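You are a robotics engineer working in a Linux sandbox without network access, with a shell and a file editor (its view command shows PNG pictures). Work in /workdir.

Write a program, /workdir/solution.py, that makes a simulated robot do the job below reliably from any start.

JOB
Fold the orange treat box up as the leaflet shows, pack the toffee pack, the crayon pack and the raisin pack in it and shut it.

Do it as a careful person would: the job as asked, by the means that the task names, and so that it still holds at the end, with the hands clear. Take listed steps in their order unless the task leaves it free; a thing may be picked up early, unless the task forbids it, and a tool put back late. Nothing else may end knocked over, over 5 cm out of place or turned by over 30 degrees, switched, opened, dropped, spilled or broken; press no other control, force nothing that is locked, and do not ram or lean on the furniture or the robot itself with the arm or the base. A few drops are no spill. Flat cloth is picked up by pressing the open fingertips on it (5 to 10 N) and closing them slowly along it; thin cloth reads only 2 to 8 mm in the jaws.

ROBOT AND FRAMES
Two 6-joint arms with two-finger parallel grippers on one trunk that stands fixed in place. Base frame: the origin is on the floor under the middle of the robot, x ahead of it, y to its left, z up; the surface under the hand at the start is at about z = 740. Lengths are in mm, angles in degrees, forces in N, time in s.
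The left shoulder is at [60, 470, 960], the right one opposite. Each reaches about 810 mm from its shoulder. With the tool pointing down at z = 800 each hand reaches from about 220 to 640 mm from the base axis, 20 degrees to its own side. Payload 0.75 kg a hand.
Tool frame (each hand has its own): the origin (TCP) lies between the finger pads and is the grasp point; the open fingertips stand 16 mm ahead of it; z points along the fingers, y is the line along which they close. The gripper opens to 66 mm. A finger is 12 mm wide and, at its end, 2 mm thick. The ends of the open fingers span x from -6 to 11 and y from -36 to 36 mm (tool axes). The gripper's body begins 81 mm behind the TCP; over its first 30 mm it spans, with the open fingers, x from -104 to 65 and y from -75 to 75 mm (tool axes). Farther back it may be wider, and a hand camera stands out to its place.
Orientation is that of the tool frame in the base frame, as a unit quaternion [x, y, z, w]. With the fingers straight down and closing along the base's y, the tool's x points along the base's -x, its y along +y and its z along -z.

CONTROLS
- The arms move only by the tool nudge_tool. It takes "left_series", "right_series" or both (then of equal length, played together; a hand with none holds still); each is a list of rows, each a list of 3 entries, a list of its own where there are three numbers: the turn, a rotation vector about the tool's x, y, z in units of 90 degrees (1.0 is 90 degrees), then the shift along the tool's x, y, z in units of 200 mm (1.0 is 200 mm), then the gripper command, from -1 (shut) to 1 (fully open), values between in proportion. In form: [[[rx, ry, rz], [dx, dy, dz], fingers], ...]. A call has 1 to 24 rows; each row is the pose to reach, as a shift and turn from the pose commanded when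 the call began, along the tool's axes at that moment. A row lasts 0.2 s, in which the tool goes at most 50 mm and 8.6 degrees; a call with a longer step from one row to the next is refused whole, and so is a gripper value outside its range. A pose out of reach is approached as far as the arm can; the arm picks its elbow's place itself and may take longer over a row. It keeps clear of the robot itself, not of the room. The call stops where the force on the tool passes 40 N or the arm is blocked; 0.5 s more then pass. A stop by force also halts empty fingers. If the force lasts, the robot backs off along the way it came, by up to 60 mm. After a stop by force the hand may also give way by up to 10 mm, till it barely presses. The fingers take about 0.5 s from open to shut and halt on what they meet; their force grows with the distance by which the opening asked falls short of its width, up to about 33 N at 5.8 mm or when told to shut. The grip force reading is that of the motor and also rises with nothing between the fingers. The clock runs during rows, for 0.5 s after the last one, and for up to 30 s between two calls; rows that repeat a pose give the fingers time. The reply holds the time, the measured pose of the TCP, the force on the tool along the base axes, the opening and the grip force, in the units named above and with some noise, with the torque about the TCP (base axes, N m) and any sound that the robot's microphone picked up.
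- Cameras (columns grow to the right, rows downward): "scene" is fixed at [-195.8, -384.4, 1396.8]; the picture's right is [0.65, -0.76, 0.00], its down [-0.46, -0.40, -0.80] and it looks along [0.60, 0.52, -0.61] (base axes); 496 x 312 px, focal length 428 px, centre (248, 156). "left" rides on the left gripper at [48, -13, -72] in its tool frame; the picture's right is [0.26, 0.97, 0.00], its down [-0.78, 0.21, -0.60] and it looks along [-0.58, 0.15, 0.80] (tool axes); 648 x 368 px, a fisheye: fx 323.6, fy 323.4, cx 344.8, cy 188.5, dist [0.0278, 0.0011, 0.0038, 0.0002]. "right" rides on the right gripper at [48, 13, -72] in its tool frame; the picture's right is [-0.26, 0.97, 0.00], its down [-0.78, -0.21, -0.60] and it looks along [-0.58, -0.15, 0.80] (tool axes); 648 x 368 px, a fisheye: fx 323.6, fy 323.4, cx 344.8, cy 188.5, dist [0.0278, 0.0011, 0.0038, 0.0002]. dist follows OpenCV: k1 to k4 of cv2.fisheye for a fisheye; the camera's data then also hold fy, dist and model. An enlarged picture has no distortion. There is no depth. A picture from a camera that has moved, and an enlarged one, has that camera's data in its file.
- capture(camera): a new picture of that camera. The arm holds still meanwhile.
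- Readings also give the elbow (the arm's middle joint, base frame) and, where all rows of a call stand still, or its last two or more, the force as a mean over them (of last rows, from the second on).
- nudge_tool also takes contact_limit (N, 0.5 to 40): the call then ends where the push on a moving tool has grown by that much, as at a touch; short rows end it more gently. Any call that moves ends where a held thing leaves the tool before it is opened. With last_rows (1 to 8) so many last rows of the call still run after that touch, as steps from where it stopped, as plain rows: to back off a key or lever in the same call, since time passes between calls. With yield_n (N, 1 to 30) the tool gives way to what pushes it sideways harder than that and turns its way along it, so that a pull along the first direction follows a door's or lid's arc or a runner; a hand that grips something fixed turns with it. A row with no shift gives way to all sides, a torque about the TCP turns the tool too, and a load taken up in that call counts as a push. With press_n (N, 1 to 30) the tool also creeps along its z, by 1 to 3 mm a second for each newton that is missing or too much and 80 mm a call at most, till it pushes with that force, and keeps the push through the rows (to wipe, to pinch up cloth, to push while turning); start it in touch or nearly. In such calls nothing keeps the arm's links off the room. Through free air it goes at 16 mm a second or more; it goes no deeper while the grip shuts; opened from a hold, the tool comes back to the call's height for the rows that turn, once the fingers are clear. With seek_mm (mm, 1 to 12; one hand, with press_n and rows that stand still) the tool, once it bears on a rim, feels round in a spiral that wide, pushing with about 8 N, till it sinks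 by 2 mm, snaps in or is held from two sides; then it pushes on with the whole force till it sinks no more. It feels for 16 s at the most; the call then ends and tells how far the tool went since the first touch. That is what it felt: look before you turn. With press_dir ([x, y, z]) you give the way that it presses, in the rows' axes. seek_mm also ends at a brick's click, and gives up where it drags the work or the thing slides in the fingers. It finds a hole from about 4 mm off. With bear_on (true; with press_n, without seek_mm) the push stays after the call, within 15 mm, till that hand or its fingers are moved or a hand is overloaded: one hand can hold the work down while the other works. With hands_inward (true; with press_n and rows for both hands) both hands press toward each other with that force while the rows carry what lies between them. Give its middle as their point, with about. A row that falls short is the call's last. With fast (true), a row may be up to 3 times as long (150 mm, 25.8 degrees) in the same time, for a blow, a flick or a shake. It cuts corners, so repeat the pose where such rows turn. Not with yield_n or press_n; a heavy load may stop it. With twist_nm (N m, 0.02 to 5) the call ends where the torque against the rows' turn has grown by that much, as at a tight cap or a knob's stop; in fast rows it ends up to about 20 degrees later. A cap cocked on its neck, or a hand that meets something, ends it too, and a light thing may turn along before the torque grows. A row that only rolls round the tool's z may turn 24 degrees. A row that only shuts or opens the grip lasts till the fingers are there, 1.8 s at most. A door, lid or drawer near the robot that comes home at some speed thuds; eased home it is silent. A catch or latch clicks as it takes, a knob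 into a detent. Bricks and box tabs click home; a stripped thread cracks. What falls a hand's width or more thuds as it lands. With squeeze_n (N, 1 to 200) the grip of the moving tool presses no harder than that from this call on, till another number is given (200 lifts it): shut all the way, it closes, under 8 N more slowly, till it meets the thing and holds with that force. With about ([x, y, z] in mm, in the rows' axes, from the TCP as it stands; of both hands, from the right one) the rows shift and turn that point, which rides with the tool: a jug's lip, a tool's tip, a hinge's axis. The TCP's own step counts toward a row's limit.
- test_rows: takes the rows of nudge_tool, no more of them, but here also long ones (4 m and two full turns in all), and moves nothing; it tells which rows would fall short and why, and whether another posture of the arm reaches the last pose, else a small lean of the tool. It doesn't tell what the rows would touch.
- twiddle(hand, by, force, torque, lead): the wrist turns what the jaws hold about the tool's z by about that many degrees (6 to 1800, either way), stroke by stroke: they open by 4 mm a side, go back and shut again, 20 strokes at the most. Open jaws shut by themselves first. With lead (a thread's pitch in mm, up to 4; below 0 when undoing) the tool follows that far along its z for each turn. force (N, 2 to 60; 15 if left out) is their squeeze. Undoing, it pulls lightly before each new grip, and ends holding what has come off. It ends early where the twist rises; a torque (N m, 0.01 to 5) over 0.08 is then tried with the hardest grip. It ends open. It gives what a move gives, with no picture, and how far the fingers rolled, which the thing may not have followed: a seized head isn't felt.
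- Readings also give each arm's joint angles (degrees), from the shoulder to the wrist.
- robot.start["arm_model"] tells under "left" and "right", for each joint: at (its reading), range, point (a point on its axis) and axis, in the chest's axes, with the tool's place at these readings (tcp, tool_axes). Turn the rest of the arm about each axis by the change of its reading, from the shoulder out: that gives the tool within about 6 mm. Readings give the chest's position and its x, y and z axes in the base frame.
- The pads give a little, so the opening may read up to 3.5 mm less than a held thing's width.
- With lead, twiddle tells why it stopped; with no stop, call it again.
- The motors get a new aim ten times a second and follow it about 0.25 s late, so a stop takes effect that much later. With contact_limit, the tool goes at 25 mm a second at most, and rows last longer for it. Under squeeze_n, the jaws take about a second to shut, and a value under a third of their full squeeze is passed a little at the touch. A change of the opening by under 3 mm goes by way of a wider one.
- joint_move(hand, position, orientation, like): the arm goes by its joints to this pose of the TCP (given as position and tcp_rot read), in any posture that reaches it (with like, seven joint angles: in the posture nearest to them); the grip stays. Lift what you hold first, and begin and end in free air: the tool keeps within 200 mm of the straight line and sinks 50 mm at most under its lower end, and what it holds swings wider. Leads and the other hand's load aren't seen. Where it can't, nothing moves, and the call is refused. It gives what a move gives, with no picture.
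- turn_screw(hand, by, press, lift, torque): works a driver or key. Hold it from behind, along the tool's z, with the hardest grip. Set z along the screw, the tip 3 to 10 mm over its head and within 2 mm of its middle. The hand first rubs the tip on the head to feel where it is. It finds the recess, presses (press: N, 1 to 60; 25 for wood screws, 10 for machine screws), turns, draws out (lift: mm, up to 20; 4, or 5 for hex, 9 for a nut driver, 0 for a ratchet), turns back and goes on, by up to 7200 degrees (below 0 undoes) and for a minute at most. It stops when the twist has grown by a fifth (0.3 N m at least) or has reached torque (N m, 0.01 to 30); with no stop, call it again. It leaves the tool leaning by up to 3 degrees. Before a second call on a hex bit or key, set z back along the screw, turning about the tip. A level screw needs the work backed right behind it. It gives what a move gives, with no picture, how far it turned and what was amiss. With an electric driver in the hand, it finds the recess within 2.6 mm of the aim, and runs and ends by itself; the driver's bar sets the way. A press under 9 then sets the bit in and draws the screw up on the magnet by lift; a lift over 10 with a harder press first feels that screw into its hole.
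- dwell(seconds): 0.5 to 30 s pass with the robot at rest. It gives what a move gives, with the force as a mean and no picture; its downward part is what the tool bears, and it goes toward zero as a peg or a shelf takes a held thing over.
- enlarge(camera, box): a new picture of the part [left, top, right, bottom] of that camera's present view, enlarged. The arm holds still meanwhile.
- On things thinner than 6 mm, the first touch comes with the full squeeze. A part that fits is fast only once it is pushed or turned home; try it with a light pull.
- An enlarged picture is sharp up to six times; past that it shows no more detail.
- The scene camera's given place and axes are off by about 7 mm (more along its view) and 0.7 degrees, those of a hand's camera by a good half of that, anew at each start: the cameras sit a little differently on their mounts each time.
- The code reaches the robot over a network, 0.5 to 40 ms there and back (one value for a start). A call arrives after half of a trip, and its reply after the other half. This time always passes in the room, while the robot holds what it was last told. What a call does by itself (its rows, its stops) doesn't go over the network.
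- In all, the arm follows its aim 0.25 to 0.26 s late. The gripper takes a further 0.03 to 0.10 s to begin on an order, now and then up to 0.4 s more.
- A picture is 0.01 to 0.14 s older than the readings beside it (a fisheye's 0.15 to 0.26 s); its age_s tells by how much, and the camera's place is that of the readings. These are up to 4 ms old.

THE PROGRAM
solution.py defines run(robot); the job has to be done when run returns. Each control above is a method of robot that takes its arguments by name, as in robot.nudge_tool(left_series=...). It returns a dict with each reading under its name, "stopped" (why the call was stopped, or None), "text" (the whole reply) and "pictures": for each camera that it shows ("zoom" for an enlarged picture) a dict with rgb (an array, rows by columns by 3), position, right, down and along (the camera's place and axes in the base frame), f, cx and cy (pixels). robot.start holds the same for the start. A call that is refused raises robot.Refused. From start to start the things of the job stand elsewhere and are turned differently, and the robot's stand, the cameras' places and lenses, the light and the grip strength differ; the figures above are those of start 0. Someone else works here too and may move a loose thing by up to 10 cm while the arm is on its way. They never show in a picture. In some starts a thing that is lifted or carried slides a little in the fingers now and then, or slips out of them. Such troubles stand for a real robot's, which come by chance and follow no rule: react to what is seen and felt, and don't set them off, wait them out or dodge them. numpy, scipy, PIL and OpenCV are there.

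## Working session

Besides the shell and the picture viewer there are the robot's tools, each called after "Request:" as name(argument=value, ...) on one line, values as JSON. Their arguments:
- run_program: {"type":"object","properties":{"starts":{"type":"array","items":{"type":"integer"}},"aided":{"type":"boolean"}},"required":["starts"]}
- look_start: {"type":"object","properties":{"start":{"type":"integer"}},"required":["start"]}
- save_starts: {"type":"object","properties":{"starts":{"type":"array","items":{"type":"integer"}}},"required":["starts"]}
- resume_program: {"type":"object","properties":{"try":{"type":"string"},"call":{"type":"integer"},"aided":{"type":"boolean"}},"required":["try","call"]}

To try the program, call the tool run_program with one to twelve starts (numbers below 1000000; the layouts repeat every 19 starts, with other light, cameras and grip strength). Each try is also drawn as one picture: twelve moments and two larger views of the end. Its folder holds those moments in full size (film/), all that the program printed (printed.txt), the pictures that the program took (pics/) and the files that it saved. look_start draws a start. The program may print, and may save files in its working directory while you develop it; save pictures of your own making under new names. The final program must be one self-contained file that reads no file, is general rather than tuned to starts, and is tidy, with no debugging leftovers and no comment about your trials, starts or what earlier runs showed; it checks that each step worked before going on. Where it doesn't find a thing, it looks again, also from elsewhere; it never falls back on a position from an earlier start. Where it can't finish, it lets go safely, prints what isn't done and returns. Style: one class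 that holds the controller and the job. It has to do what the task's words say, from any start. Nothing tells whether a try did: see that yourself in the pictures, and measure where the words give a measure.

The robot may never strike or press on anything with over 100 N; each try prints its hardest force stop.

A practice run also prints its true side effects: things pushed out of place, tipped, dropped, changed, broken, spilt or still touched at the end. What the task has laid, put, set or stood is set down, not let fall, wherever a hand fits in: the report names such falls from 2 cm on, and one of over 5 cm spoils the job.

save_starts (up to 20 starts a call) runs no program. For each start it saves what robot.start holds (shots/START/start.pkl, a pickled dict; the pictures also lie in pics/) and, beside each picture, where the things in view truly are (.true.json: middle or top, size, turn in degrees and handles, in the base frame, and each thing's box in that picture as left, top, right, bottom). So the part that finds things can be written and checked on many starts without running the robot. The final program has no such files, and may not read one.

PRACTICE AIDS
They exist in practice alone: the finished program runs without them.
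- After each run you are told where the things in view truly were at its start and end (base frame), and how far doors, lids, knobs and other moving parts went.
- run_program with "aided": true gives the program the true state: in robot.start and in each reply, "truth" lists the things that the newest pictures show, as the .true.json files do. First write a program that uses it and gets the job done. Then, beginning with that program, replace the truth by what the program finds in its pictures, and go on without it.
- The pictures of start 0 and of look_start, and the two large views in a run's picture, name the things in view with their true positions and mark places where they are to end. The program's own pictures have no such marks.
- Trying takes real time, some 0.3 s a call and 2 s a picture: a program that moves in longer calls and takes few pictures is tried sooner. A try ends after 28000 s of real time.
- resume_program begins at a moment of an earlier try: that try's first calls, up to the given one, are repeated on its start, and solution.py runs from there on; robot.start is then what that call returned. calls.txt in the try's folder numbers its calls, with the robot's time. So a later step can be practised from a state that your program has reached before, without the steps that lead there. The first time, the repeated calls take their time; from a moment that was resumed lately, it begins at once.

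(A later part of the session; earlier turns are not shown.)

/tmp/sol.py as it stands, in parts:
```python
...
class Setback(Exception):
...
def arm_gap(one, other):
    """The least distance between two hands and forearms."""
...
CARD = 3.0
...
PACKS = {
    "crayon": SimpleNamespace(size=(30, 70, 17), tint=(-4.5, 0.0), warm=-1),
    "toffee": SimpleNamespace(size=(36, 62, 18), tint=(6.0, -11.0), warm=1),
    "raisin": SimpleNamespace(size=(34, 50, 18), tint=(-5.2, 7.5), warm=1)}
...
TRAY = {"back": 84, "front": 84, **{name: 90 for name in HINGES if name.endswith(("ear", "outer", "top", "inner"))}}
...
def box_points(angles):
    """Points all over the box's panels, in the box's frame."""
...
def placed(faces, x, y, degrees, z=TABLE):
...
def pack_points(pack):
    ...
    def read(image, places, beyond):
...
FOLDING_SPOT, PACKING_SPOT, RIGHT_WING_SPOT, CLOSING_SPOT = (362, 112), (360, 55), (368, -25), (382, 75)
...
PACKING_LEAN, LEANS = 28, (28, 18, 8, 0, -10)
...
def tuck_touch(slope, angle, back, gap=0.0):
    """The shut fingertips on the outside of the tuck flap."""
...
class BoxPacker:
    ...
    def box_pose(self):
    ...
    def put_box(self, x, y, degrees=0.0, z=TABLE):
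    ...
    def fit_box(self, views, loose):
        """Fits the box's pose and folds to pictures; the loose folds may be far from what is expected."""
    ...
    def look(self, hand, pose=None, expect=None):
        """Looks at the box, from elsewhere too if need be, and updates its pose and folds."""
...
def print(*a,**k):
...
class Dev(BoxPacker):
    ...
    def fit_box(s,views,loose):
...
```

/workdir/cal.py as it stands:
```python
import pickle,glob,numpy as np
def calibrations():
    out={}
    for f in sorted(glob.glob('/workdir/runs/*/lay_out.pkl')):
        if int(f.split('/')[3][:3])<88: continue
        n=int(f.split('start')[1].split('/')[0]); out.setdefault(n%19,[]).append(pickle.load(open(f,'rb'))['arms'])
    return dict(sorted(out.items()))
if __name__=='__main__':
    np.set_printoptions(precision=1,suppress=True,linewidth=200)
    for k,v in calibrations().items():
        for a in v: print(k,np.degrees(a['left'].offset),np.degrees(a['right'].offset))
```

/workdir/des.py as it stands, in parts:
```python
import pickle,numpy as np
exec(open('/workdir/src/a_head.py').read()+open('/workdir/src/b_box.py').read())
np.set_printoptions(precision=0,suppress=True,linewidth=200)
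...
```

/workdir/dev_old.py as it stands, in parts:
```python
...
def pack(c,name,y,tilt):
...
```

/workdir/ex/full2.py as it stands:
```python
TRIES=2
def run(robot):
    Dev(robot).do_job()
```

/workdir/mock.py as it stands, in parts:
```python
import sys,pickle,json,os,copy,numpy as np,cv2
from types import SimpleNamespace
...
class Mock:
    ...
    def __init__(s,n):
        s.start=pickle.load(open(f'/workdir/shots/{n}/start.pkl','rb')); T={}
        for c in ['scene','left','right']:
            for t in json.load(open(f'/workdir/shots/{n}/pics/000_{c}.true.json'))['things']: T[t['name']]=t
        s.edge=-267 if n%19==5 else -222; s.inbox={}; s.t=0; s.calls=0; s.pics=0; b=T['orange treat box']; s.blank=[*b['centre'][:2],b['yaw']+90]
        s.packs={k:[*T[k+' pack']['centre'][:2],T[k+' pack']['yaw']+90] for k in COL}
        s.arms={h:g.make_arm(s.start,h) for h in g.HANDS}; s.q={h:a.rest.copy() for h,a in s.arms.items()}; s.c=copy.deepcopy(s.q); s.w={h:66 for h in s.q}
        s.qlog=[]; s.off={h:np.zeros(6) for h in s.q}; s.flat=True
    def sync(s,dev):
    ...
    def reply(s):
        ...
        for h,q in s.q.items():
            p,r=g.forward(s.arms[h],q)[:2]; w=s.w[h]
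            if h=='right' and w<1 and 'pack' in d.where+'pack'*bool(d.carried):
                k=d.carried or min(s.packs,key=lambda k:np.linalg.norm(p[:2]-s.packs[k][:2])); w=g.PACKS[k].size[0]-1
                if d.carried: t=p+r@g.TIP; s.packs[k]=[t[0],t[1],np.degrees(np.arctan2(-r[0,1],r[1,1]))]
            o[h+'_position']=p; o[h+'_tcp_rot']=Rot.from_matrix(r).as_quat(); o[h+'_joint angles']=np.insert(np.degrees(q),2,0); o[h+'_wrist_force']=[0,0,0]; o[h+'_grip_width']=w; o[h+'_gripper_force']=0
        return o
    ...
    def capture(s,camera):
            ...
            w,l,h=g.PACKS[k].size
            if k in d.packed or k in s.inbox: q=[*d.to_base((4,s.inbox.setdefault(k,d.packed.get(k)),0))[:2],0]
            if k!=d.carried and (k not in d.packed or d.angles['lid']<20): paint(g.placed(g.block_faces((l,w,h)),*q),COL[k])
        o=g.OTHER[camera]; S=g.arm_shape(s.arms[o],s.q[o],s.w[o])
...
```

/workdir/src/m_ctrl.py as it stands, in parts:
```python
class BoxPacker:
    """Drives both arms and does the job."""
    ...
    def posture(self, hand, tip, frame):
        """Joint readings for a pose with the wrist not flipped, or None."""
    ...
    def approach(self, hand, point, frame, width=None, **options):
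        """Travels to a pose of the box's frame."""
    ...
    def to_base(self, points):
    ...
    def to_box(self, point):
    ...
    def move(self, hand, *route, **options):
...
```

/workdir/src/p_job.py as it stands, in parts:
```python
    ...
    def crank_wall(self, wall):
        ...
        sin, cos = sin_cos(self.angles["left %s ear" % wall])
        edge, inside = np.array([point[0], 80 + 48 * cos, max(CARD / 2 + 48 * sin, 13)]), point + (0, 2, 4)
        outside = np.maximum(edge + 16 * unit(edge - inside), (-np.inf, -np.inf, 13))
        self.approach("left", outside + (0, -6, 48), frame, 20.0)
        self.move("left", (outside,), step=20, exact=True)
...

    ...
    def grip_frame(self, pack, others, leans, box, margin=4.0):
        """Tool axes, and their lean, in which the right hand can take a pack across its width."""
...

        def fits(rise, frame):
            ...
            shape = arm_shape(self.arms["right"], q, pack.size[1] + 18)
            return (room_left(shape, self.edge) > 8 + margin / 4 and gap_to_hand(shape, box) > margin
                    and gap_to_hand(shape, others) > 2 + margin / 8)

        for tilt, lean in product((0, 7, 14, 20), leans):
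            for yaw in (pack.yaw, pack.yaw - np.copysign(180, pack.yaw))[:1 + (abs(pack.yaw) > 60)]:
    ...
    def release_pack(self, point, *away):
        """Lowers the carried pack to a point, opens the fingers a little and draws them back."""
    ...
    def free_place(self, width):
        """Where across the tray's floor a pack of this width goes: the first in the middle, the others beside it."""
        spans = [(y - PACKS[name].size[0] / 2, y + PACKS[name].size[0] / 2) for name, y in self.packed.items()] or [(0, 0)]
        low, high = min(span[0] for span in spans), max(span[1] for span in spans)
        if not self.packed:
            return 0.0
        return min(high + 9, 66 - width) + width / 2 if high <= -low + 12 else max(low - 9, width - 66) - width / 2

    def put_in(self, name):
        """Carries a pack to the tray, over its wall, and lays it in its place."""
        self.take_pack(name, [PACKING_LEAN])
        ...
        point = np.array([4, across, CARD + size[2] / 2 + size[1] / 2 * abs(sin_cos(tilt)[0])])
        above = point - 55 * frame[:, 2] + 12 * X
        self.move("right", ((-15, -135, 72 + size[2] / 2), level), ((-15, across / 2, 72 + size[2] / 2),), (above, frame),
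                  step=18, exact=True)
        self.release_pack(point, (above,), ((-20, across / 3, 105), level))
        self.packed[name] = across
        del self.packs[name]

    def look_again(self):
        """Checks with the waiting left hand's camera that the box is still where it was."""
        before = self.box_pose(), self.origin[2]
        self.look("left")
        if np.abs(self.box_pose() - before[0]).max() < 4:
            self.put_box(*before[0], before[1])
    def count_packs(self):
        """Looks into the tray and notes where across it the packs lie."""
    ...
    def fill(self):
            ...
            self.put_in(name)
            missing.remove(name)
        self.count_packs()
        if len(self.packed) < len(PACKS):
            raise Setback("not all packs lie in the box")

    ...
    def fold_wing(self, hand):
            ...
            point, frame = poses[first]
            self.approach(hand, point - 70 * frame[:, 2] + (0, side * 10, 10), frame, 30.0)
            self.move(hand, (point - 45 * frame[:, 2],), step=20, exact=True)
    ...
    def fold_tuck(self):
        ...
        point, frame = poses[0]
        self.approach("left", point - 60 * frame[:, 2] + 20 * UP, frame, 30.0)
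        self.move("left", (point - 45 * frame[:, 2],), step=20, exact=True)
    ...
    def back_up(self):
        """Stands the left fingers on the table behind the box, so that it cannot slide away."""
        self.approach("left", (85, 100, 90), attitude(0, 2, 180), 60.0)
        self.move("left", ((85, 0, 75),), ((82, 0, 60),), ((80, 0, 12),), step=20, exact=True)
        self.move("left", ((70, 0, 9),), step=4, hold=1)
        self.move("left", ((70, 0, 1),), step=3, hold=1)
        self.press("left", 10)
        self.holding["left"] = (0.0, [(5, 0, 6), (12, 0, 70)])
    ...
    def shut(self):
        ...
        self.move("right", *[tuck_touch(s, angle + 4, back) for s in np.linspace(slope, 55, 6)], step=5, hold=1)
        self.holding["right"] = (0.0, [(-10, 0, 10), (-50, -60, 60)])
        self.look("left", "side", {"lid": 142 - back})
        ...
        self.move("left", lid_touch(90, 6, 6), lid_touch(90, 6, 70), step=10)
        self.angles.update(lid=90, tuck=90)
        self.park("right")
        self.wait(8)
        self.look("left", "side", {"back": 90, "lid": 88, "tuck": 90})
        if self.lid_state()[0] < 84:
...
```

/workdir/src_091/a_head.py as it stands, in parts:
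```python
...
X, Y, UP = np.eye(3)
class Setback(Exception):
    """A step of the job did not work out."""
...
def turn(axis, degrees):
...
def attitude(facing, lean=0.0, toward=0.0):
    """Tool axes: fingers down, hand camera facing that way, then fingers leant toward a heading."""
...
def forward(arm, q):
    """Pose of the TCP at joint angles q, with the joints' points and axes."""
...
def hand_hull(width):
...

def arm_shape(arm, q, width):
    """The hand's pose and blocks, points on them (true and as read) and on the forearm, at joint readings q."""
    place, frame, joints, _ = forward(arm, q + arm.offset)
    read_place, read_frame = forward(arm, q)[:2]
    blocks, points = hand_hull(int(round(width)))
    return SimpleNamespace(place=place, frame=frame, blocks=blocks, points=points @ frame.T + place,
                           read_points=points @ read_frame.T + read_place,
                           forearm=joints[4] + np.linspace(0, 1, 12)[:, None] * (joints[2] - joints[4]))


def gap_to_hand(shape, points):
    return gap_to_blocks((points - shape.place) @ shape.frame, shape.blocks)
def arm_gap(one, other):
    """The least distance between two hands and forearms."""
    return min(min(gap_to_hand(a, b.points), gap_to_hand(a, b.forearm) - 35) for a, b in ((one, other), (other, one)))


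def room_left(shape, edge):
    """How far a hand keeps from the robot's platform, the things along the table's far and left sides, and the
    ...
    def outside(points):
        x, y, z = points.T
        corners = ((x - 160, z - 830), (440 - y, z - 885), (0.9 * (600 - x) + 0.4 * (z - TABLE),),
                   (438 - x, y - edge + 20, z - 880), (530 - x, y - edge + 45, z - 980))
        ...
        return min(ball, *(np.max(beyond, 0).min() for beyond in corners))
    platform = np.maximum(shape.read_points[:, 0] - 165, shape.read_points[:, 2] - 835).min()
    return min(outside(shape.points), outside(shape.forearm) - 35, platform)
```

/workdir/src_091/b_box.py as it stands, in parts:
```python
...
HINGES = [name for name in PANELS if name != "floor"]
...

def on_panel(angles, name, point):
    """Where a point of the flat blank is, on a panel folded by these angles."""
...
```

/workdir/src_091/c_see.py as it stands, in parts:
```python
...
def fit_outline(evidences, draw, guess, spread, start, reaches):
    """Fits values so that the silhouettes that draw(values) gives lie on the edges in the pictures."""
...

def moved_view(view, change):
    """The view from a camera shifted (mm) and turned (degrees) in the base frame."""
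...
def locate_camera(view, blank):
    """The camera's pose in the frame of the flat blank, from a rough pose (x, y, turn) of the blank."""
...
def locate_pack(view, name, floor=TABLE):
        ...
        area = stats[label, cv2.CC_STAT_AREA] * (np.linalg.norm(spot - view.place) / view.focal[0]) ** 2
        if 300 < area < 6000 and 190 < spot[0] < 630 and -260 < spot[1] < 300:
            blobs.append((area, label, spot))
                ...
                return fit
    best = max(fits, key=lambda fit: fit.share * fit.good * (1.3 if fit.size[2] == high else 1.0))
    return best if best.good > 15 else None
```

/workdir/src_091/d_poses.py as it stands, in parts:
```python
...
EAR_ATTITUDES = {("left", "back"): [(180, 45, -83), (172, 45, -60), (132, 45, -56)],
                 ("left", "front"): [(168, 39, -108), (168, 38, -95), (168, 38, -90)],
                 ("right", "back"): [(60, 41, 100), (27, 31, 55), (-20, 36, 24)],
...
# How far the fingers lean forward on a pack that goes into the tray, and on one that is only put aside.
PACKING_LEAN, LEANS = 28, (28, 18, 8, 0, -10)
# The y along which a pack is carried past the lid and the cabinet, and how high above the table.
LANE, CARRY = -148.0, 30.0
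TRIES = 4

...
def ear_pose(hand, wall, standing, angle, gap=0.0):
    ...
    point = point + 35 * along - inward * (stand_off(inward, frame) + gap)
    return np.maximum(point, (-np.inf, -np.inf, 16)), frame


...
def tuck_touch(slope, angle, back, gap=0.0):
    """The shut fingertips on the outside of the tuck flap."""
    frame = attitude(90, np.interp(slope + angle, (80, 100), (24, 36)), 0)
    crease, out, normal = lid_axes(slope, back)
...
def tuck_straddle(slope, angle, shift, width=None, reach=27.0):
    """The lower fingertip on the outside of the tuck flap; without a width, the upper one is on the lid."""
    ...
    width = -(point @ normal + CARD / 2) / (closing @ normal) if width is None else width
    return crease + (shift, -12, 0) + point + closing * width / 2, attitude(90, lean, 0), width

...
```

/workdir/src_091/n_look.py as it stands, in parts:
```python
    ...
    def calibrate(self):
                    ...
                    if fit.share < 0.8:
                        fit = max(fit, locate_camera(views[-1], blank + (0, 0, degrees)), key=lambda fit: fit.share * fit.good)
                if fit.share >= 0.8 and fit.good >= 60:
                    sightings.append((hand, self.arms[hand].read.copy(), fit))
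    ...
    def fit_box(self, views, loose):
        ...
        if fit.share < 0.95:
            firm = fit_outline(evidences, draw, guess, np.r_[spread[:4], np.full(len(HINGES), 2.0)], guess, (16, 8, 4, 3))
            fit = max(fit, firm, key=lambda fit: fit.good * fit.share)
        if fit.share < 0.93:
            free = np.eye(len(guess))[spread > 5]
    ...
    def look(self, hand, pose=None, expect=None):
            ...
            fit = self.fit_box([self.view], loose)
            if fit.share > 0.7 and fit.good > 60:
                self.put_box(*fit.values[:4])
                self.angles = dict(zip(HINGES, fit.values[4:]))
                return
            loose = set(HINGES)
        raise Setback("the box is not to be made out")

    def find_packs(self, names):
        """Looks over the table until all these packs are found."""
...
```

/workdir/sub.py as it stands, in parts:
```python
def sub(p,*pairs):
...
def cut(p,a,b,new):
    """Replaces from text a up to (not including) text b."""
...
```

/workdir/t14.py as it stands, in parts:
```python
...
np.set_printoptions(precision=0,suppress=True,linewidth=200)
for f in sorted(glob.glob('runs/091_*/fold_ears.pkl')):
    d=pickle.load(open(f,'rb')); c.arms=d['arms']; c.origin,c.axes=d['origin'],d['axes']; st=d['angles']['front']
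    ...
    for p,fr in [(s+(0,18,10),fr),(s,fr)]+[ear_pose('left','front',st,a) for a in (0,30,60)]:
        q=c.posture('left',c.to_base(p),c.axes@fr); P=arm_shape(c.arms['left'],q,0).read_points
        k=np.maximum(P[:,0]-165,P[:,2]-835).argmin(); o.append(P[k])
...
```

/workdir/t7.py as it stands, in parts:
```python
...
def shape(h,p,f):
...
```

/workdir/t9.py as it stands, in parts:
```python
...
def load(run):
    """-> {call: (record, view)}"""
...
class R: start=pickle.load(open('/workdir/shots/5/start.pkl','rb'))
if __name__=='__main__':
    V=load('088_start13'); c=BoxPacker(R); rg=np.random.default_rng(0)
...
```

View /workdir/v/a.png

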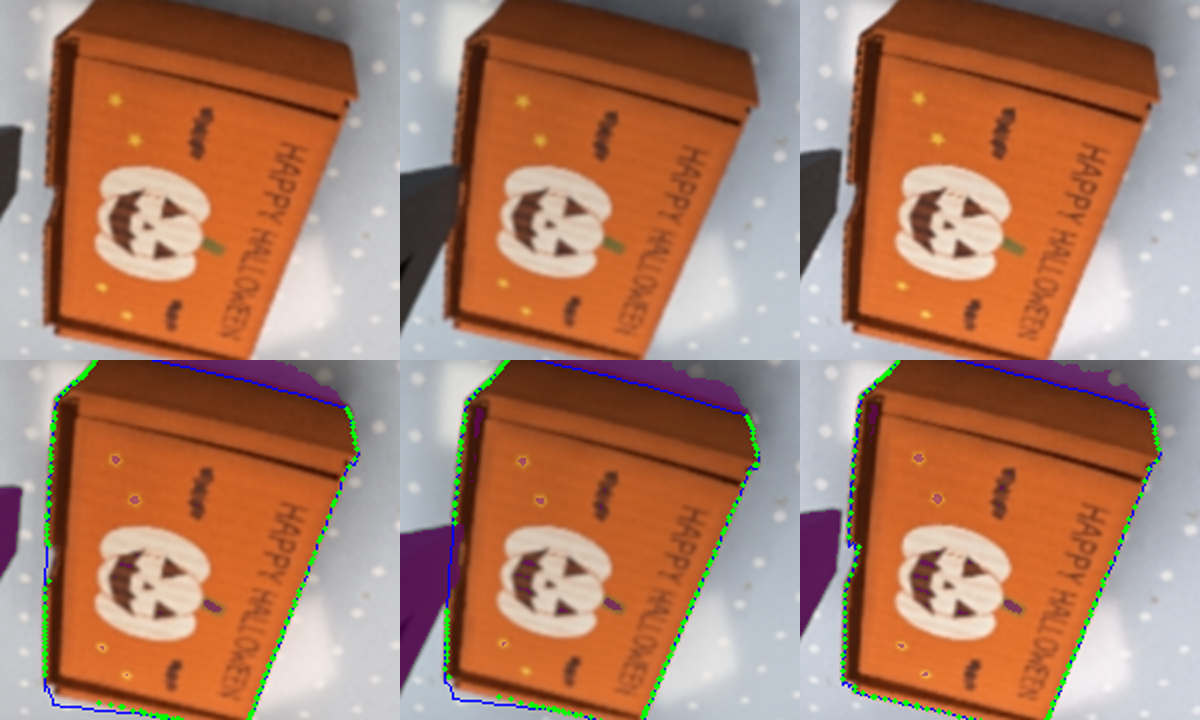

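```bash
cd /workdir && W=150 ./lg 091_start19 'fold_wing:|<fold_wing ' | sed -E 's/ (r|l)(t|i|o)=[0-9]+//g' | cut -c1-110 | head -20; cat > t16.py <<'EOF'
exec(open('t9.py').read().split("if __name__")[0])
c=BoxPacker(R)
for run in sorted(glob.glob('runs/091_*'))+['runs/089_start18']:
    run=run[5:]; V=load(run)
    for n,(d,v) in V.items():
        T={t['name'][17:]:t.get('now') for t in d['truth']}
        if (T.get('lid') or 0)<20 or d['hand']!='left': continue
        c.put_box(*d['pose']); c.angles=dict(d['angles']); c.angles.update(back=91,lid=89,tuck=88)
        g=c.fit_box([v],{'lid'}); print(run[4:],n,'L %.0f(%.0f) g%d %.2f'%(g.values[6],T['lid'],g.good,g.share),end=' | ')
    print()
EOF
python3 t16.py
```

```text
409 travel R[71 -125 188] e[0 4 -0] F[-5 -2 -1] w29 box[4 9 3] 2 t3 F=86 rw=4 B=86
410 fold_wing R[68 -108 155] e[0 4 0 ] F[1 0 2] w29 box[4 9 3] 2 t3 F=86 rw=4 B=86
414 fold_wing R[73 -103 128] e[11 -2 16] F[0 -8 20] w30 box[4 9 0] 2 F=83 rw=5 B=86
415 grip R[74 -102 127] e[12 -1 16 ] F[1 -7 15] w0 box[4 10 0] 2 F=83 B=86 L=-9
417 fold_wing R[47 -36 133] e[-1 10 19] F[-7 -3 13] w0 box[8 16 0] 7 F=83 rw=118
419 fold_wing R[39 -62 132] e[4 6 17] F[1 4 8] w0 box[8 16 0] 6 F=83 rw=76 L=3
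422 let_go R[30 -66 190] e[4 2 5] F[1 1 -2] w26 box[7 14 1] 4 F=83 rw=68 B=83
425 travel R[28 -94 198 ] e[2 4 3] F[-4 -3 -1] w30 box[4 7 3] 0 F=83 rw=68 B=83
426 fold_wing R[32 -82 163] e[2 4 3] F[-4 -3 0] w30 box[4 7 3] 0 F=83 rw=68 B=83
430 fold_wing R[38 -80 115 ] e[0 1 -0] F[0 0 1] w30 box[4 6 3] 0 rw=68 F=83
431 grip R[37 -81 115] e[-0 0 -0] F[2 4 0] w1 box[3 6 3] -1 rw=69 F=83
457 travel R[29 -104 193] e[-0 -2 -1 ] F[-4 -3 -1] w29 box[4 7 2] 1 t1 F=83 rw=68 B=83
458 fold_wing R[29 -95 154 ] e[-4 -6 -6] F[0 0 2] w29 box[4 7 2] 1 t1 F=83 rw=68 B=83
462 fold_wing R[34 -91 107] e[-4 -7 -8] F[1 0 1] w29 box[4 7 2] 1 t1 rw=68 F=83
463 grip R[34 -83 112] e[-5 -0 -3] F[-4 0 -6] w1 box[5 7 3] 1 t2 rw=66 F=83 L=-5
464 fold_wing R[48 -48 111] e[-2 -1 -2] F[-5 -5 3] w2 box[1 4 1] -3 rw=143 F=83 L=-7 T=-24
466 fold_wing R[31 -72 110 ] e[-6 -3 -6] F[4 8 -2] w1 box[2 6 1] -2 rw=93 F=83 L=-5
469 let_go R[13 -88 149 ] e[-3 -6 -8] F[2 3 -1] w25 box[2 6 2] -2 F=83 rw=84
492 travel L[78 127 190] e[2 -1 2] F[-2 2 -1] w30 box[5 7 2] 0 F=83 lw=-4 B=83 rw=84
493 fold_wing L[75 110 157 ] e[3 -1 2] F[1 0 2] w30 box[5 6 2] 0 F=83 lw=-4 B=83 rw=84
start12 483 L 29(30) g134 0.79 | start12 501 L 27(27) g129 0.79 | start12 509 L 58(57) g128 0.78 | start12 551 L 89(91) g137 0.94 | 
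start19 529 L 28(29) g141 0.81 | start19 547 L 25(26) g136 0.81 | start19 555 L 58(57) g144 0.84 | start19 597 L 89(91) g141 0.93 | 
start2 466 L 28(29) g134 0.79 | start2 475 L 60(59) g124 0.81 | start2 517 L 89(91) g147 0.97 | 

start22 494 L 32(32) g131 0.78 | start22 503 L 60(59) g122 0.84 | start22 545 L 89(91) g135 0.97 | 
start24 455 L 32(33) g128 0.82 | start24 464 L 58(58) g127 0.86 | start24 480 L 32(33) g125 0.78 | start24 488 L 55(54) g128 0.85 | 
start27 433 L 30(31) g132 0.77 | start27 442 L 55(54) g129 0.78 | start27 485 L 89(91) g143 0.92 | start27 488 L 89(91) g149 0.96 | start27 495 L 89(91) g143 0.97 | start27 537 L 89(91) g147 0.95 | 
start33 493 L 28(29) g139 0.78 | start33 502 L 54(53) g131 0.82 | start33 517 L 29(29) g134 0.78 | start33 525 L 54(52) g117 0.75 | 

start35 500 L 30(30) g125 0.76 | start35 509 L 55(54) g126 0.82 | start35 551 L 89(91) g139 0.95 | 
start4 521 L 29(30) g134 0.81 | start4 530 L 55(54) g133 0.81 | start4 572 L 89(91) g143 0.96 | 
start7 545 L 28(29) g127 0.78 | start7 554 L 56(54) g128 0.84 | start7 597 L 89(91) g139 0.95 | start7 600 L 89(91) g150 0.96 | start7 605 L 89(91) g143 0.94 | start7 647 L 89(91) g137 0.93 | 
start18 476 L 32(34) g115 0.79 | start18 485 L 59(59) g126 0.85 | start18 527 L 89(93) g135 0.94 | 
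```

```bash
cd /workdir && cat sub.py && python3 - <<'EOF'
from sub import *
cut('src/a_head.py','def arm_shape','def gap_to_hand','''def arm_shape(arm, q, width):
    """The hand's pose and blocks and points on them and on the forearm, in truth and as the joints read."""
    blocks, points = hand_hull(int(round(width)))
    true, read = (SimpleNamespace(place=place, frame=frame, blocks=blocks, points=points @ frame.T + place,
                                  forearm=np.linspace(joints[4], joints[2], 16))
                  for place, frame, joints, _ in (forward(arm, q + arm.offset), forward(arm, q)))
    true.read = read
    return true


''')
sub('src/a_head.py',
('''    """The least distance between two hands and forearms."""
    return min(min(gap_to_hand(a, b.points), gap_to_hand(a, b.forearm) - 35) for a, b in ((one, other), (other, one)))
''','''    """The least distance between two hands and forearms, which the robot itself judges by its readings."""
    return min(min(gap_to_hand(a, b.points), gap_to_hand(a.read, b.read.points[::2]),
                   gap_to_hand(a.read, b.read.forearm) - 60) for a, b in ((one, other), (other, one)))
'''),
('def room_left(shape, edge):','def room_left(shape, edge, far=600.0):'),
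('0.9 * (600 - x)','0.9 * (far - x)'),
('np.maximum(shape.read_points[:, 0] - 165, shape.read_points[:, 2] - 835).min()','(shape.read.points[:, ::2] - (170, 840)).max(1).min()'))
sub('src/d_poses.py',
('[(168, 39, -108), (168, 38, -95), (168, 38, -90)]','[(188, 38, -108), (175, 38, -95), (168, 38, -90)]'),
('LEANS = 28, (28, 18, 8, 0, -10)','LEANS = 28, (28, 18, 8, 0, -10, 40)'),
('frame = attitude(90, np.interp(slope + angle, (80, 100), (24, 36)), 0)','frame = attitude(90, np.interp(slope + angle, (80, 100), (24, 36)), 0) @ ASIDE'),
('point + closing * width / 2, attitude(90, lean, 0), width','point + closing * width / 2, attitude(90, lean, 0) @ ASIDE, width'),
('TRIES = 4','# The turn that leans the right hand away from the left arm while both work on the lid.\nASIDE = turn(Y, -10)\nTRIES = 4'))
sub('src/c_see.py',('190 < spot[0] < 630','190 < spot[0] < 670'))
sub('src/p_job.py',
('max(CARD / 2 + 48 * sin, 13)])','max(CARD / 2 + 48 * sin, 16)])'),
('(-np.inf, -np.inf, 13))\n        self.approach("left", outside + (0, -6, 48), frame, 20.0)','(-np.inf, -np.inf, 16))\n        self.approach("left", outside + (0, -6, 48), frame, 24.0)'),
('room_left(shape, self.edge) > 8 + margin / 4 and gap_to_hand(shape, box) > margin\n                    and','room_left(shape, self.edge, max(600, pack.place[0] + 35)) > 3 + margin / 4\n                    and gap_to_hand(shape, box) > margin and'),
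('(0, side * 10, 10), frame, 30.0)','(0, side * 10, 10), frame, 44.0)'),
('point - 60 * frame[:, 2] + 20 * UP, frame, 30.0)','point - 60 * frame[:, 2] + 20 * UP, frame, 40.0)'),
('''        self.angles.update(lid=90, tuck=90)
''','''        self.angles.update(back=91, lid=89, tuck=88)
'''),
('{"back": 90, "lid": 88, "tuck": 90})','{"lid": 89})'),
('''        spans = [(y - PACKS[name].size[0] / 2, y + PACKS[name].size[0] / 2) for name, y in self.packed.items()] or [(0, 0)]
        low, high = min(span[0] for span in spans), max(span[1] for span in spans)
        if not self.packed:
            return 0.0
        return min(high + 9, 66 - width) + width / 2 if high <= -low + 12 else max(low - 9, width - 66) - width / 2
''','''        if not self.packed:
            return 0.0
        edges = [y + side * PACKS[name].size[0] / 2 for name, y in self.packed.items() for side in (-1, 1)]
        side, edge = min((1, max(edges)), (-1, -min(edges)), key=lambda option: option[1])
        return side * (min(edge + 12, 62 - width) + width / 2)
'''),
('''        above = point - 55 * frame[:, 2] + 12 * X
        self.move("right", ((-15, -135, 72 + size[2] / 2), level), ((-15, across / 2, 72 + size[2] / 2),), (above, frame),
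                  step=18, exact=True)
        self.release_pack(point, (above,), ((-20, across / 3, 105), level))
        self.packed[name] = across
        del self.packs[name]
''','''        above, high = point + (-14, 0, 47), 72 + size[2] / 2
        self.move("right", ((-15, -135, high), level), ((-15, across, high), frame), (above,), step=18, exact=True)
        self.release_pack(point, (point + (-5, 0, 30),), (above + 15 * UP,), ((-20, across / 2, 115), level))
        del self.packs[name]
        self.count_packs()
        if name not in self.packed:
            raise Setback("the %s pack does not lie in the box" % name)
'''),
('''            missing.remove(name)
        self.count_packs()
        if len(self.packed) < len(PACKS):
''','''            missing.remove(name)
        if len(self.packed) < len(PACKS):
'''),
('''        before = self.box_pose(), self.origin[2]
        self.look("left")
        if np.abs(self.box_pose() - before[0]).max() < 4:''','''        before = self.box_pose(), self.origin[2]
        self.look("left")
        if np.abs(self.box_pose() - before[0]).max() < 7:'''))
sub('cal.py',('<88','<83'))
sub('mock.py',("s.qlog=[]; s.off","""import cal; C=cal.calibrations(); key=n%19 if n<19 else (n*7+3)%19
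        if not os.environ.get('ZERO'):
            for h in s.q: s.arms[h].offset=C.get(key,C[5])[-1][h].offset
        s.qlog=[]; s.off"""),
("            if h=='right' and w<1","            pt,rt=g.forward(s.arms[h],q+s.arms[h].offset)[:2]\n            if h=='right' and w<1"),
("np.linalg.norm(p[:2]-s.packs[k][:2])","np.linalg.norm(pt[:2]-s.packs[k][:2])"),
("t=p+r@g.TIP; s.packs[k]=[t[0],t[1],np.degrees(np.arctan2(-r[0,1],r[1,1]))]","t=pt+rt@g.TIP; s.packs[k]=[t[0],t[1],np.degrees(np.arctan2(-rt[0,1],rt[1,1]))]"),
("            if k in d.packed or k in s.inbox: q=[*d.to_base((4,s.inbox.setdefault(k,d.packed.get(k)),0))[:2],0]\n            if k!=d.carried and (k not in d.packed or d.angles['lid']<20)",
 "            if k!=d.carried and k not in s.inbox and d.angles['right inner']>80 and np.abs(d.to_box([*q[:2],0])[:2]).max()<60: s.inbox[k]=d.to_box([*q[:2],0])[1]\n            if k in s.inbox: q=[*d.to_base((4,s.inbox[k],0))[:2],0]\n            if k!=d.carried and (k not in s.inbox or d.angles['lid']<20)"),
("import sys,pickle","import sys; sys.path.insert(0,'/workdir')\nimport sys,pickle"),
("GAP',12","GAP',8"),("room<12","room<7"))
EOF
python3 -c "
exec(open('t7.py').read().split('def dense')[0])
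print(tuck_straddle(55,55,0,48,24)[1].round(2))"; sed -i 's/read_points/read.points/' t14.py; ./b ex/full2.py; time ./ma 5 14 15 0 | grep -v -E 'lid has sprung'
```

```text
def sub(p,*pairs):
    p='/workdir/'+p; s=open(p).read()
    for a,b in pairs:
        assert s.count(a)>=1,(p,a)
        s=s.replace(a,b)
    open(p,'w').write(s)
def cut(p,a,b,new):
    """Replaces from text a up to (not including) text b."""
    p='/workdir/'+p; s=open(p).read(); i=s.index(a); j=s.index(b,i+1) if b else len(s)
    open(p,'w').write(s[:i]+new+s[j:])
[[ 0.11 -0.79  0.61]
 [-0.98  0.    0.17]
 [-0.14 -0.62 -0.78]]
== 5 0 mock ok t=813 travel=353 calls=394 pics=50
   # 79 crank_wall:1179<raise_walls  ROOM table 27 room -1
   # 80 crank_wall:1180<raise_walls  ROOM table 27 room 2
   # 93 crank_wall:1179<raise_walls  ROOM table 27 room -1
   # 94 crank_wall:1180<raise_walls  ROOM table 27 room 2
   # 365 tuck_in:1611<shut  GAP 0
   # 366 tuck_in:1613<shut  GAP 0
   # 367 insist:813<tuck_in  GAP 2
   # 368 tuck_in:1613<shut  GAP 4
   # 369 insist:813<tuck_in  GAP 6
   # 387 let_go:1088<shut  ROOM table 64 room 6
== 14 0 mock ok t=827 travel=358 calls=405 pics=51
   # 90 crank_wall:1179<raise_walls  ROOM table 28 room -0
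   # 91 crank_wall:1180<raise_walls  ROOM table 27 room 3
   # 104 crank_wall:1179<raise_walls  ROOM table 28 room -0
   # 105 crank_wall:1180<raise_walls  ROOM table 27 room 3
   # 280 travel:869<take_pack  ROOM table 92 room 7
   # 376 tuck_in:1611<shut  GAP 3
   # 377 tuck_in:1613<shut  GAP 3
   # 378 insist:813<tuck_in  GAP 5
   # 379 tuck_in:1613<shut  GAP 7
== 15 0 mock ok t=831 travel=358 calls=405 pics=51
   # 90 crank_wall:1179<raise_walls  ROOM table 28 room -0
   # 91 crank_wall:1180<raise_walls  ROOM table 27 room 3
   # 104 crank_wall:1179<raise_walls  ROOM table 28 room -0
   # 105 crank_wall:1180<raise_walls  ROOM table 27 room 3
   # 398 let_go:1088<shut  ROOM table 64 room 6
== 0 0 mock ok t=842 travel=361 calls=416 pics=52
   # 101 crank_wall:1179<raise_walls  ROOM table 28 room 0
   # 102 crank_wall:1180<raise_walls  ROOM table 27 room 3
   # 115 crank_wall:1179<raise_walls  ROOM table 27 room -0
   # 116 crank_wall:1180<raise_walls  ROOM table 27 room 3
   # 409 let_go:1088<shut  ROOM table 64 room 1
real	0m56.804s
user	1m50.062s
sys	0m0.600s
```

```bash
cd /workdir && cat > t13.py <<'EOF'
exec(open('t7.py').read().split("def dense")[0])
import cal
np.set_printoptions(precision=0,suppress=True,linewidth=200)
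C=cal.calibrations()
for name,A in (('none',np.eye(3)),('tilt',turn(Y,-10)),('roll',turn(UP,180)),('rolltilt',turn(Y,-8)@turn(UP,180))):
  ASIDE=A; G=[];Q=[];Rm=[];bad=0
  for k,v in C.items():
   for spot in ((382,75,0),(370,66,-4),(397,82,4)):
    c.arms=v[-1]; c.put_box(*spot); ql=c.posture('left',c.to_base((70,0,1)),c.axes@attitude(0,2,180)); g=[];rm=[]
    for pose in (tuck_touch(30,48,92,14),tuck_touch(55,52,92),tuck_straddle(55,55,0,48,24),tuck_straddle(55,70,6,48.),tuck_straddle(58,106,6,48.),tuck_straddle(75,106,10),(tuck_straddle(75,100,1,29)[0]+(-50,-60,60),tuck_straddle(75,100,1,29)[1],29)):
        qr=c.posture('right',c.to_base(pose[0]),c.axes@pose[1])
        if qr is None: bad+=1; g.append(99); rm.append(99); continue
        s=arm_shape(c.arms['right'],qr,pose[2]); g.append(arm_gap(arm_shape(c.arms['left'],ql,60),s)); Q.append(np.degrees(qr)); rm.append(room_left(s,-222))
    G.append(g); Rm.append(rm)
  print(name,'bad',bad,'gap',np.min(G,0),'room',np.min(Rm,0),'q',np.min(Q,0),np.max(Q,0))
EOF
python3 t13.py
```

```text
none bad 0 gap [-64.   3. -13. -10.  -0.  21.  74.] room [103.  28.  39.  36.  30.  17.  13.] q [ 64.  36.  30. -66.  55. -31.] [ 86.  58.  89. -15.  84.  30.]
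tilt bad 0 gap [-50.  11.  -3.  -1.   7.  19.  88.] room [100.  27.  39.  35.  28.  17.  11.] q [ 62.  31.  53. -75.  41. -31.] [ 86.  51.  99. -11.  64.  38.]
roll bad 157 gap [-40.   5.  -2.  -8.   2.  20.  86.] room [103.  30.  60.  35.  30.  17.  13.] q [  64.   35.   36.  -66.   54. -173.] [ 86.  57.  91. -15.  81. 173.]
rolltilt bad 112 gap [-32.  12.  -2.  -0.   6.  19.  90.] room [101.  27.  39.  35.  29.  17.  11.] q [  62.   31.   53.  -74.   43. -173.] [ 86.  51.  99. -12.  66. 172.]
```

```bash
cd /workdir && cat > t13.py <<'EOF'
exec(open('t7.py').read().split("def dense")[0])
import cal
np.set_printoptions(precision=0,suppress=True,linewidth=200)
C=cal.calibrations()
for tilt,dy,ly,la in ((10,0,0,(0,2,180)),(10,-10,0,(0,2,180)),(10,0,0,(0,6,-110)),(10,0,0,(0,9,-105)),(0,0,0,(0,9,-105)),(10,-6,0,(0,6,-110)),(10,0,0,(0,6,-135)),(10,0,0,(-15,6,-110))):
  ASIDE=turn(Y,-tilt); G=[];Q=[];bad=0
  for k,v in C.items():
   for spot in ((382,75,0),(370,66,-4),(397,82,4),(399,66,0)):
    c.arms=v[-1]; c.put_box(*spot); ql=c.posture('left',c.to_base((70,ly,1)),c.axes@attitude(*la)); g=[]
    if ql is None or c.posture('left',c.to_base((85,ly,75)),c.axes@attitude(*la)) is None: bad+=1; continue
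    for pose in (tuck_touch(55,52,92),tuck_straddle(55,55,0,48,24),tuck_straddle(55,70,6,48.),tuck_straddle(58,106,6,48.),tuck_straddle(75,106,10)):
        qr=c.posture('right',c.to_base(pose[0]+dy*Y),c.axes@pose[1])
        s=arm_shape(c.arms['right'],qr,pose[2]); g.append(arm_gap(arm_shape(c.arms['left'],ql,60),s)); Q.append(np.degrees(ql))
    G.append(g)
  print(tilt,dy,ly,la,'bad',bad,'gap',np.min(G,0),'ql',np.min(Q,0),np.max(Q,0))
EOF
python3 t13.py
```

```text
10 0 0 (0, 2, 180) bad 0 gap [ 7. -9. -2.  5. 19.] ql [42. 58. 42. -5. 68. 38.] [50. 64. 55.  4. 79. 49.]
10 -10 0 (0, 2, 180) bad 0 gap [11. -4.  1. 11. 17.] ql [42. 58. 42. -5. 68. 38.] [50. 64. 55.  4. 79. 49.]
10 0 0 (0, 6, -110) bad 0 gap [21.  5. 11. 11. 18.] ql [40. 54. 51. -1. 61. 34.] [48. 60. 62.  9. 71. 45.]
10 0 0 (0, 9, -105) bad 0 gap [28. 11. 17. 14. 18.] ql [39. 53. 55.  2. 57. 31.] [47. 58. 65. 12. 67. 43.]
0 0 0 (0, 9, -105) bad 0 gap [20.  3.  9. 12. 19.] ql [39. 53. 55.  2. 57. 31.] [47. 58. 65. 12. 67. 43.]
10 -6 0 (0, 6, -110) bad 0 gap [23.  7. 13. 13. 17.] ql [40. 54. 51. -1. 61. 34.] [48. 60. 62.  9. 71. 45.]
10 0 0 (0, 6, -135) bad 0 gap [19.  3.  9. 11. 22.] ql [40. 56. 46. -0. 65. 34.] [48. 63. 57.  9. 76. 45.]
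10 0 0 (-15, 6, -110) bad 0 gap [21.  4. 11. 16. 15.] ql [40. 54. 51. -1. 61. 19.] [48. 60. 62.  9. 71. 30.]
```

```bash
cd /workdir && python3 - <<'EOF'
from sub import *
sub('src/p_job.py',
('''        self.approach("left", (85, 100, 90), attitude(0, 2, 180), 60.0)
        self.move("left", ((85, 0, 75),), ((82, 0, 60),), ((80, 0, 12),), step=20, exact=True)
        self.move("left", ((70, 0, 9),), step=4, hold=1)
        self.move("left", ((70, 0, 1),), step=3, hold=1)
''','''        self.approach("left", (85, 100, 90), attitude(0, 8, -106), 60.0)
        self.move("left", ((85, 0, 79),), ((82, 0, 64),), ((80, 0, 16),), step=20, exact=True)
        self.move("left", ((70, 0, 13),), step=4, hold=1)
        self.move("left", ((70, 0, 5),), step=3, hold=1)
'''),
('[(-10, 0, 10), (-50, -60, 60)]','[(-10, 0, 10), (-25, -70, 70)]'))
EOF
./b ex/full2.py; time ./ma $(seq 0 18) | grep -v -E 'lid has sprung|crank_wall'
```

```text
== 0 0 mock ok t=842 travel=361 calls=416 pics=52
== 1 0 mock ok t=831 travel=358 calls=407 pics=51
== 2 0 mock ok t=825 travel=356 calls=405 pics=51
   # 33 travel:869<calibrate  ROOM table 132 room 6
== 3 0 mock ok t=862 travel=368 calls=427 pics=53
== 4 0 mock ok t=848 travel=363 calls=417 pics=52
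   # 292 travel:869<take_pack  ROOM table 88 room 6
   # 293 take_pack:1401<put_in  ROOM table 70 room 6
   # 294 take_pack:1402<put_in  ROOM table 48 room 6
   # 295 grip:1077<take_pack  ROOM table 48 room 6
   # 296 take_pack:1406<put_in  ROOM table 58 room 6
== 5 0 mock ok t=813 travel=353 calls=394 pics=50
== 6 0 mock ok t=845 travel=361 calls=416 pics=52
== 7 0 mock ok t=857 travel=365 calls=427 pics=53
== 8 0 mock ok t=812 travel=352 calls=394 pics=50
== 9 0 mock ok t=839 travel=359 calls=416 pics=52
== 10 0 mock ok t=845 travel=362 calls=416 pics=52
   # 409 let_go:1088<shut  ROOM table 64 room 6
== 11 0 mock ok t=843 travel=360 calls=416 pics=52
   # 64 drag_to:1112<lay_out  ROOM table 84 room 2
   # 65 drag_to:1113<lay_out  ROOM table 79 room 2
   # 66 drag_to:1115<lay_out  ROOM table 78 room 2
== 12 0 mock ok t=857 travel=362 calls=427 pics=53
   # 384 fold_tuck:1589<attempt  ROOM table 61 room 7
== 13 0 mock ok t=843 travel=362 calls=416 pics=52
   # 44 take_pack:1406<put_aside  ROOM table 94 room 7
== 14 0 mock ok t=827 travel=358 calls=405 pics=51
   # 280 travel:869<take_pack  ROOM table 92 room 7
== 15 0 mock ok t=831 travel=358 calls=405 pics=51
== 16 0 mock ok t=841 travel=361 calls=416 pics=52
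== 17 0 mock ok t=830 travel=357 calls=405 pics=51
   # 202 let_go:1088<fold_side  ROOM table 46 room 6
== 18 0 mock ok t=841 travel=361 calls=416 pics=52
   # 261 travel:869<take_pack  ROOM table 91 room 5
   # 262 take_pack:1401<put_in  ROOM table 73 room 5
   # 263 take_pack:1402<put_in  ROOM table 51 room 5
   # 264 grip:1077<take_pack  ROOM table 51 room 5
   # 265 take_pack:1406<put_in  ROOM table 61 room 5
real	4m28.042s
user	8m21.662s
sys	0m3.071s
```

```bash
cd /workdir && ls runs | tail -3 && grep -n "attitude(0, 8, -106)" src/p_job.py && grep -c ASIDE src/d_poses.py
```

```text
091_start35
091_start4
091_start7
550:        self.approach("left", (85, 100, 90), attitude(0, 8, -106), 60.0)
3
```

```bash
cd /workdir; sed -i 's/pack.place\[0\] + 35)) > 3 + margin \/ 4/pack.place[0] + 40)) > 7 + margin \/ 4/' src/p_job.py && cat > t17.py <<'EOF'
exec(open('t7.py').read().split("def dense")[0])
import cal
C=cal.calibrations(); rg=np.random.default_rng(0); c.edge=-222
tray=placed([box_points(TRAY)],*PACKING_SPOT,0)[0]
for y in (-200,-175,-130,-90,-40,20):
    o=''
    for x in (235,255,280,330,400,460,520,560,590,620,650):
        s=''
        for yaw in (-75,-35,0,35,75):
            c.arms=C[list(C)[rg.integers(len(C))]][-1]
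            p=SimpleNamespace(size=(70,30,17),yaw=yaw,values=np.r_[x,y,yaw],place=np.r_[x,y,748.5])
            if cdist(pack_points(p),tray).min()<8: s+=' '; continue
            f,l=c.grip_frame(p,[],LEANS,tray); s+='X' if f is None else {28:'.',18:'1',8:'2',0:'3',-10:'4',40:'+'}[l]
        o+=s+'|'
    print('%4d'%y,o)
EOF
python3 t17.py
```

```text
-200 3444.|.223.|.112.|...1.|...+.|.+XXX|X+XXX|X+XXX|X+XXX|XXXXX|XXXXX|
-175 2444+|.222.|.111.|...1.|.....|..+4.|...34|4..24|4..23|4X.X3|XX+XX|
-130 3444+|.222.|.111.|.....|.4...|113.1|1...1|2...1|2X..1|2X..1|XX+.1|
 -90 2444.|.222.|.111.|.3...|.X...|.43X.|.11..|2X...|1X...|1X+..|XXX+.|
 -40 24443|.2224|XX   |     |     |+XXXX|.XX1.|1XX..|.XX.+|XXX++|XXXXX|
  20 X444X|X223X|     |     |     |XXXXX|.XXXX|XXXX+|XXXX+|XXXXX|XXXXX|
```

```bash
cd /workdir && sed -i 's/product((0, 7, 14, 20), leans)/product((0, 7, 14, 20, -10, -20, 28, -30), leans)/' src/p_job.py && python3 t17.py
```

```text
-200 3444.|.223.|.112.|...1.|...+.|.+.4.|++.4.|++.X.|X+.XX|XXXXX|XXXXX|
-175 2444+|.222.|.111.|...1.|.....|..+4.|...34|4..24|4..23|4+.13|X++XX|
-130 3444+|.222.|.111.|.....|.4...|113.1|1...1|2...1|2...1|2...1|2.+.1|
 -90 2444.|.222.|.111.|.3...|.....|.43..|.11..|2....|1....|1.+..|X.++.|
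 -40 24443|.2224|XX   |     |     |+X33.|.221.|11...|.1..+|XX+++|XX+XX|
  20 3444X|X223X|     |     |     |XXXXX|.41.+|.X.++|XXXX+|XXXXX|XXXXX|
```

```bash
cd /workdir && python3 - <<'EOF'
from sub import *
sub('src/n_look.py',
('''            if fit.share > 0.7 and fit.good > 60:
                self.put_box(*fit.values[:4])
                self.angles = dict(zip(HINGES, fit.values[4:]))
                return
''','''            if fit.share > 0.7 and fit.good > 60:
                shift = np.linalg.norm(fit.values[:2] - self.origin[:2])
                self.put_box(*fit.values[:4])
                self.angles = dict(zip(HINGES, fit.values[4:]))
                if self.holding and shift > 25:
                    raise Setback("the box is not where it was being held")
                return
'''),
('''                        fit = max(fit, locate_camera(views[-1], blank + (0, 0, degrees)), key=lambda fit: fit.share * fit.good)
''','''                        fit = max(fit, locate_camera(views[-1], blank + (0, 0, degrees)), key=merit)
'''),
('''            firm = fit_outline(evidences, draw, guess, np.r_[spread[:4], np.full(len(HINGES), 2.0)], guess, (16, 8, 4, 3))
            fit = max(fit, firm, key=lambda fit: fit.good * fit.share)
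''','''            firm = np.r_[spread[:4], np.full(len(HINGES), 2.0)]
            fit = max(fit, fit_outline(evidences, draw, guess, firm, guess, (16, 8, 4, 3)), key=merit)
'''),
('key=lambda fit: fit.good * fit.share','key=merit'))
cut('src/b_box.py','def on_panel',None,'')
sub('src/c_see.py',
('def moved_view','def merit(fit):\n    return fit.good * fit.share\n\n\ndef moved_view'),
('key=lambda fit: fit.share * fit.good * (1.3','key=lambda fit: merit(fit) * (1.3'))
EOF
grep -n on_panel src/*.py dev.py mock.py; ./b; awk 'length>120{print FILENAME": "FNR": "length}' src/*.py; awk 'length>120' src/*.py; python3 -m pyflakes solution.py 2>&1 | head
```

```text
src/c_see.py: 4: 125
src/c_see.py: 8: 124
src/c_see.py: 58: 124
src/c_see.py: 84: 123
src/c_see.py: 199: 121
src/c_see.py: 215: 122
src/c_see.py: 259: 127
src/c_see.py: 260: 121
src/c_see.py: 270: 123
src/c_see.py: 271: 124
src/d_poses.py: 34: 122
src/p_job.py: 18: 122
src/p_job.py: 119: 128
src/p_job.py: 365: 122
src/p_job.py: 525: 133
src/p_job.py: 536: 129
src/p_job.py: 558: 123
src/p_job.py: 630: 124
src/p_job.py: 651: 121
    return np.concatenate([a + (b - a) * np.linspace(0, 1, 1 + int(np.linalg.norm(b - a) / spacing), endpoint=False)[:, None]
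RIMS = {name: [np.insert(sampled(panel.outline, 6.0), 2, z, axis=1) for z in (0.0, CARD)] for name, panel in PANELS.items()}
    return np.stack([x, y], -1) * (angle * np.polyval(view.bend, angle ** 2) / radius)[..., None] * view.focal + view.centre
    small = [(view, cv2.resize(evidence, None, fx=0.5, fy=0.5, interpolation=cv2.INTER_AREA)) for view, evidence in sights]
    seen = [(hand, q, fit, whitener(fit.doubt / 3 + np.diag([1, 1, 1, 0.06, 0.06, 0.06]))) for hand, q, fit in sightings]
    return best.x[:3], dict(zip(HANDS, best.x[3:].reshape(2, 12))), np.abs(best.fun[:6 * len(seen)]).reshape(-1, 6).max(1)
    filled = np.maximum(evidence, 2.0 * covered(mask.shape, [cv2.convexHull(np.argwhere(labels == label)[:, ::-1])[:, 0]]) - 1)
    filled = np.where(cv2.erode((filled > 0.99).astype(np.uint8), np.ones((5, 5))) > 0, 1.0, evidence).astype(np.float32)
            fit = fit_outline([filled], lambda values: [pixel_loops(view, model(values))], rough, spread, rough, (8, 4, 3))
            fit.size, fit.place, fit.yaw = size, np.r_[fit.values[:2], floor + size[2] / 2], (fit.values[2] + 90) % 180 - 90
ROLL_AGAIN = [(110, 62, 50, 34), (80, 62, 50, 34), (46, 64, 50, 34), (54, 56, 36, 22), (58, 48, 32, 12), (58, 36, 34, 10)]
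        point, frame = np.array([-51.5 - 0.58 * lean, side * y, 34]), turn(Y, -lean) @ attitude(side * 90, 42, -side * 90)
        self.move("left", *[pinch_pose(x, y, 3.5 + t / 25, t, 58.5 - t * t / 420, 36) for t in np.linspace(0, 38, 10)], step=12)
        way = [(here[0], LANE), (point[0], LANE)] if abs(here[0] - point[0]) > 40 and max(here[0], point[0]) > 420 else []
        poses = [tuck_pose(angle, slope, back, np.interp(angle, (0, 60, 100), (26, 14, 8))) for angle in np.linspace(first, 100, 20)]
        self.move("left", *[tuck_pose(np.interp(s, (0, 60), (72, 50)), s, back) for s in np.linspace(slope + 6, 60, 16)], hold=1)
        """Folds the tuck flap under with one fingertip and leads it in behind the front wall with the other on the lid."""
                ("folding the side walls", self.fold_sides), ("packing", self.fill), ("folding the wings", self.fold_wings),
        print("Not done: %s." % ", ".join(what for what, _ in steps) if steps else "The box is folded, packed and shut.")
python3.13: No module named pyflakes
```

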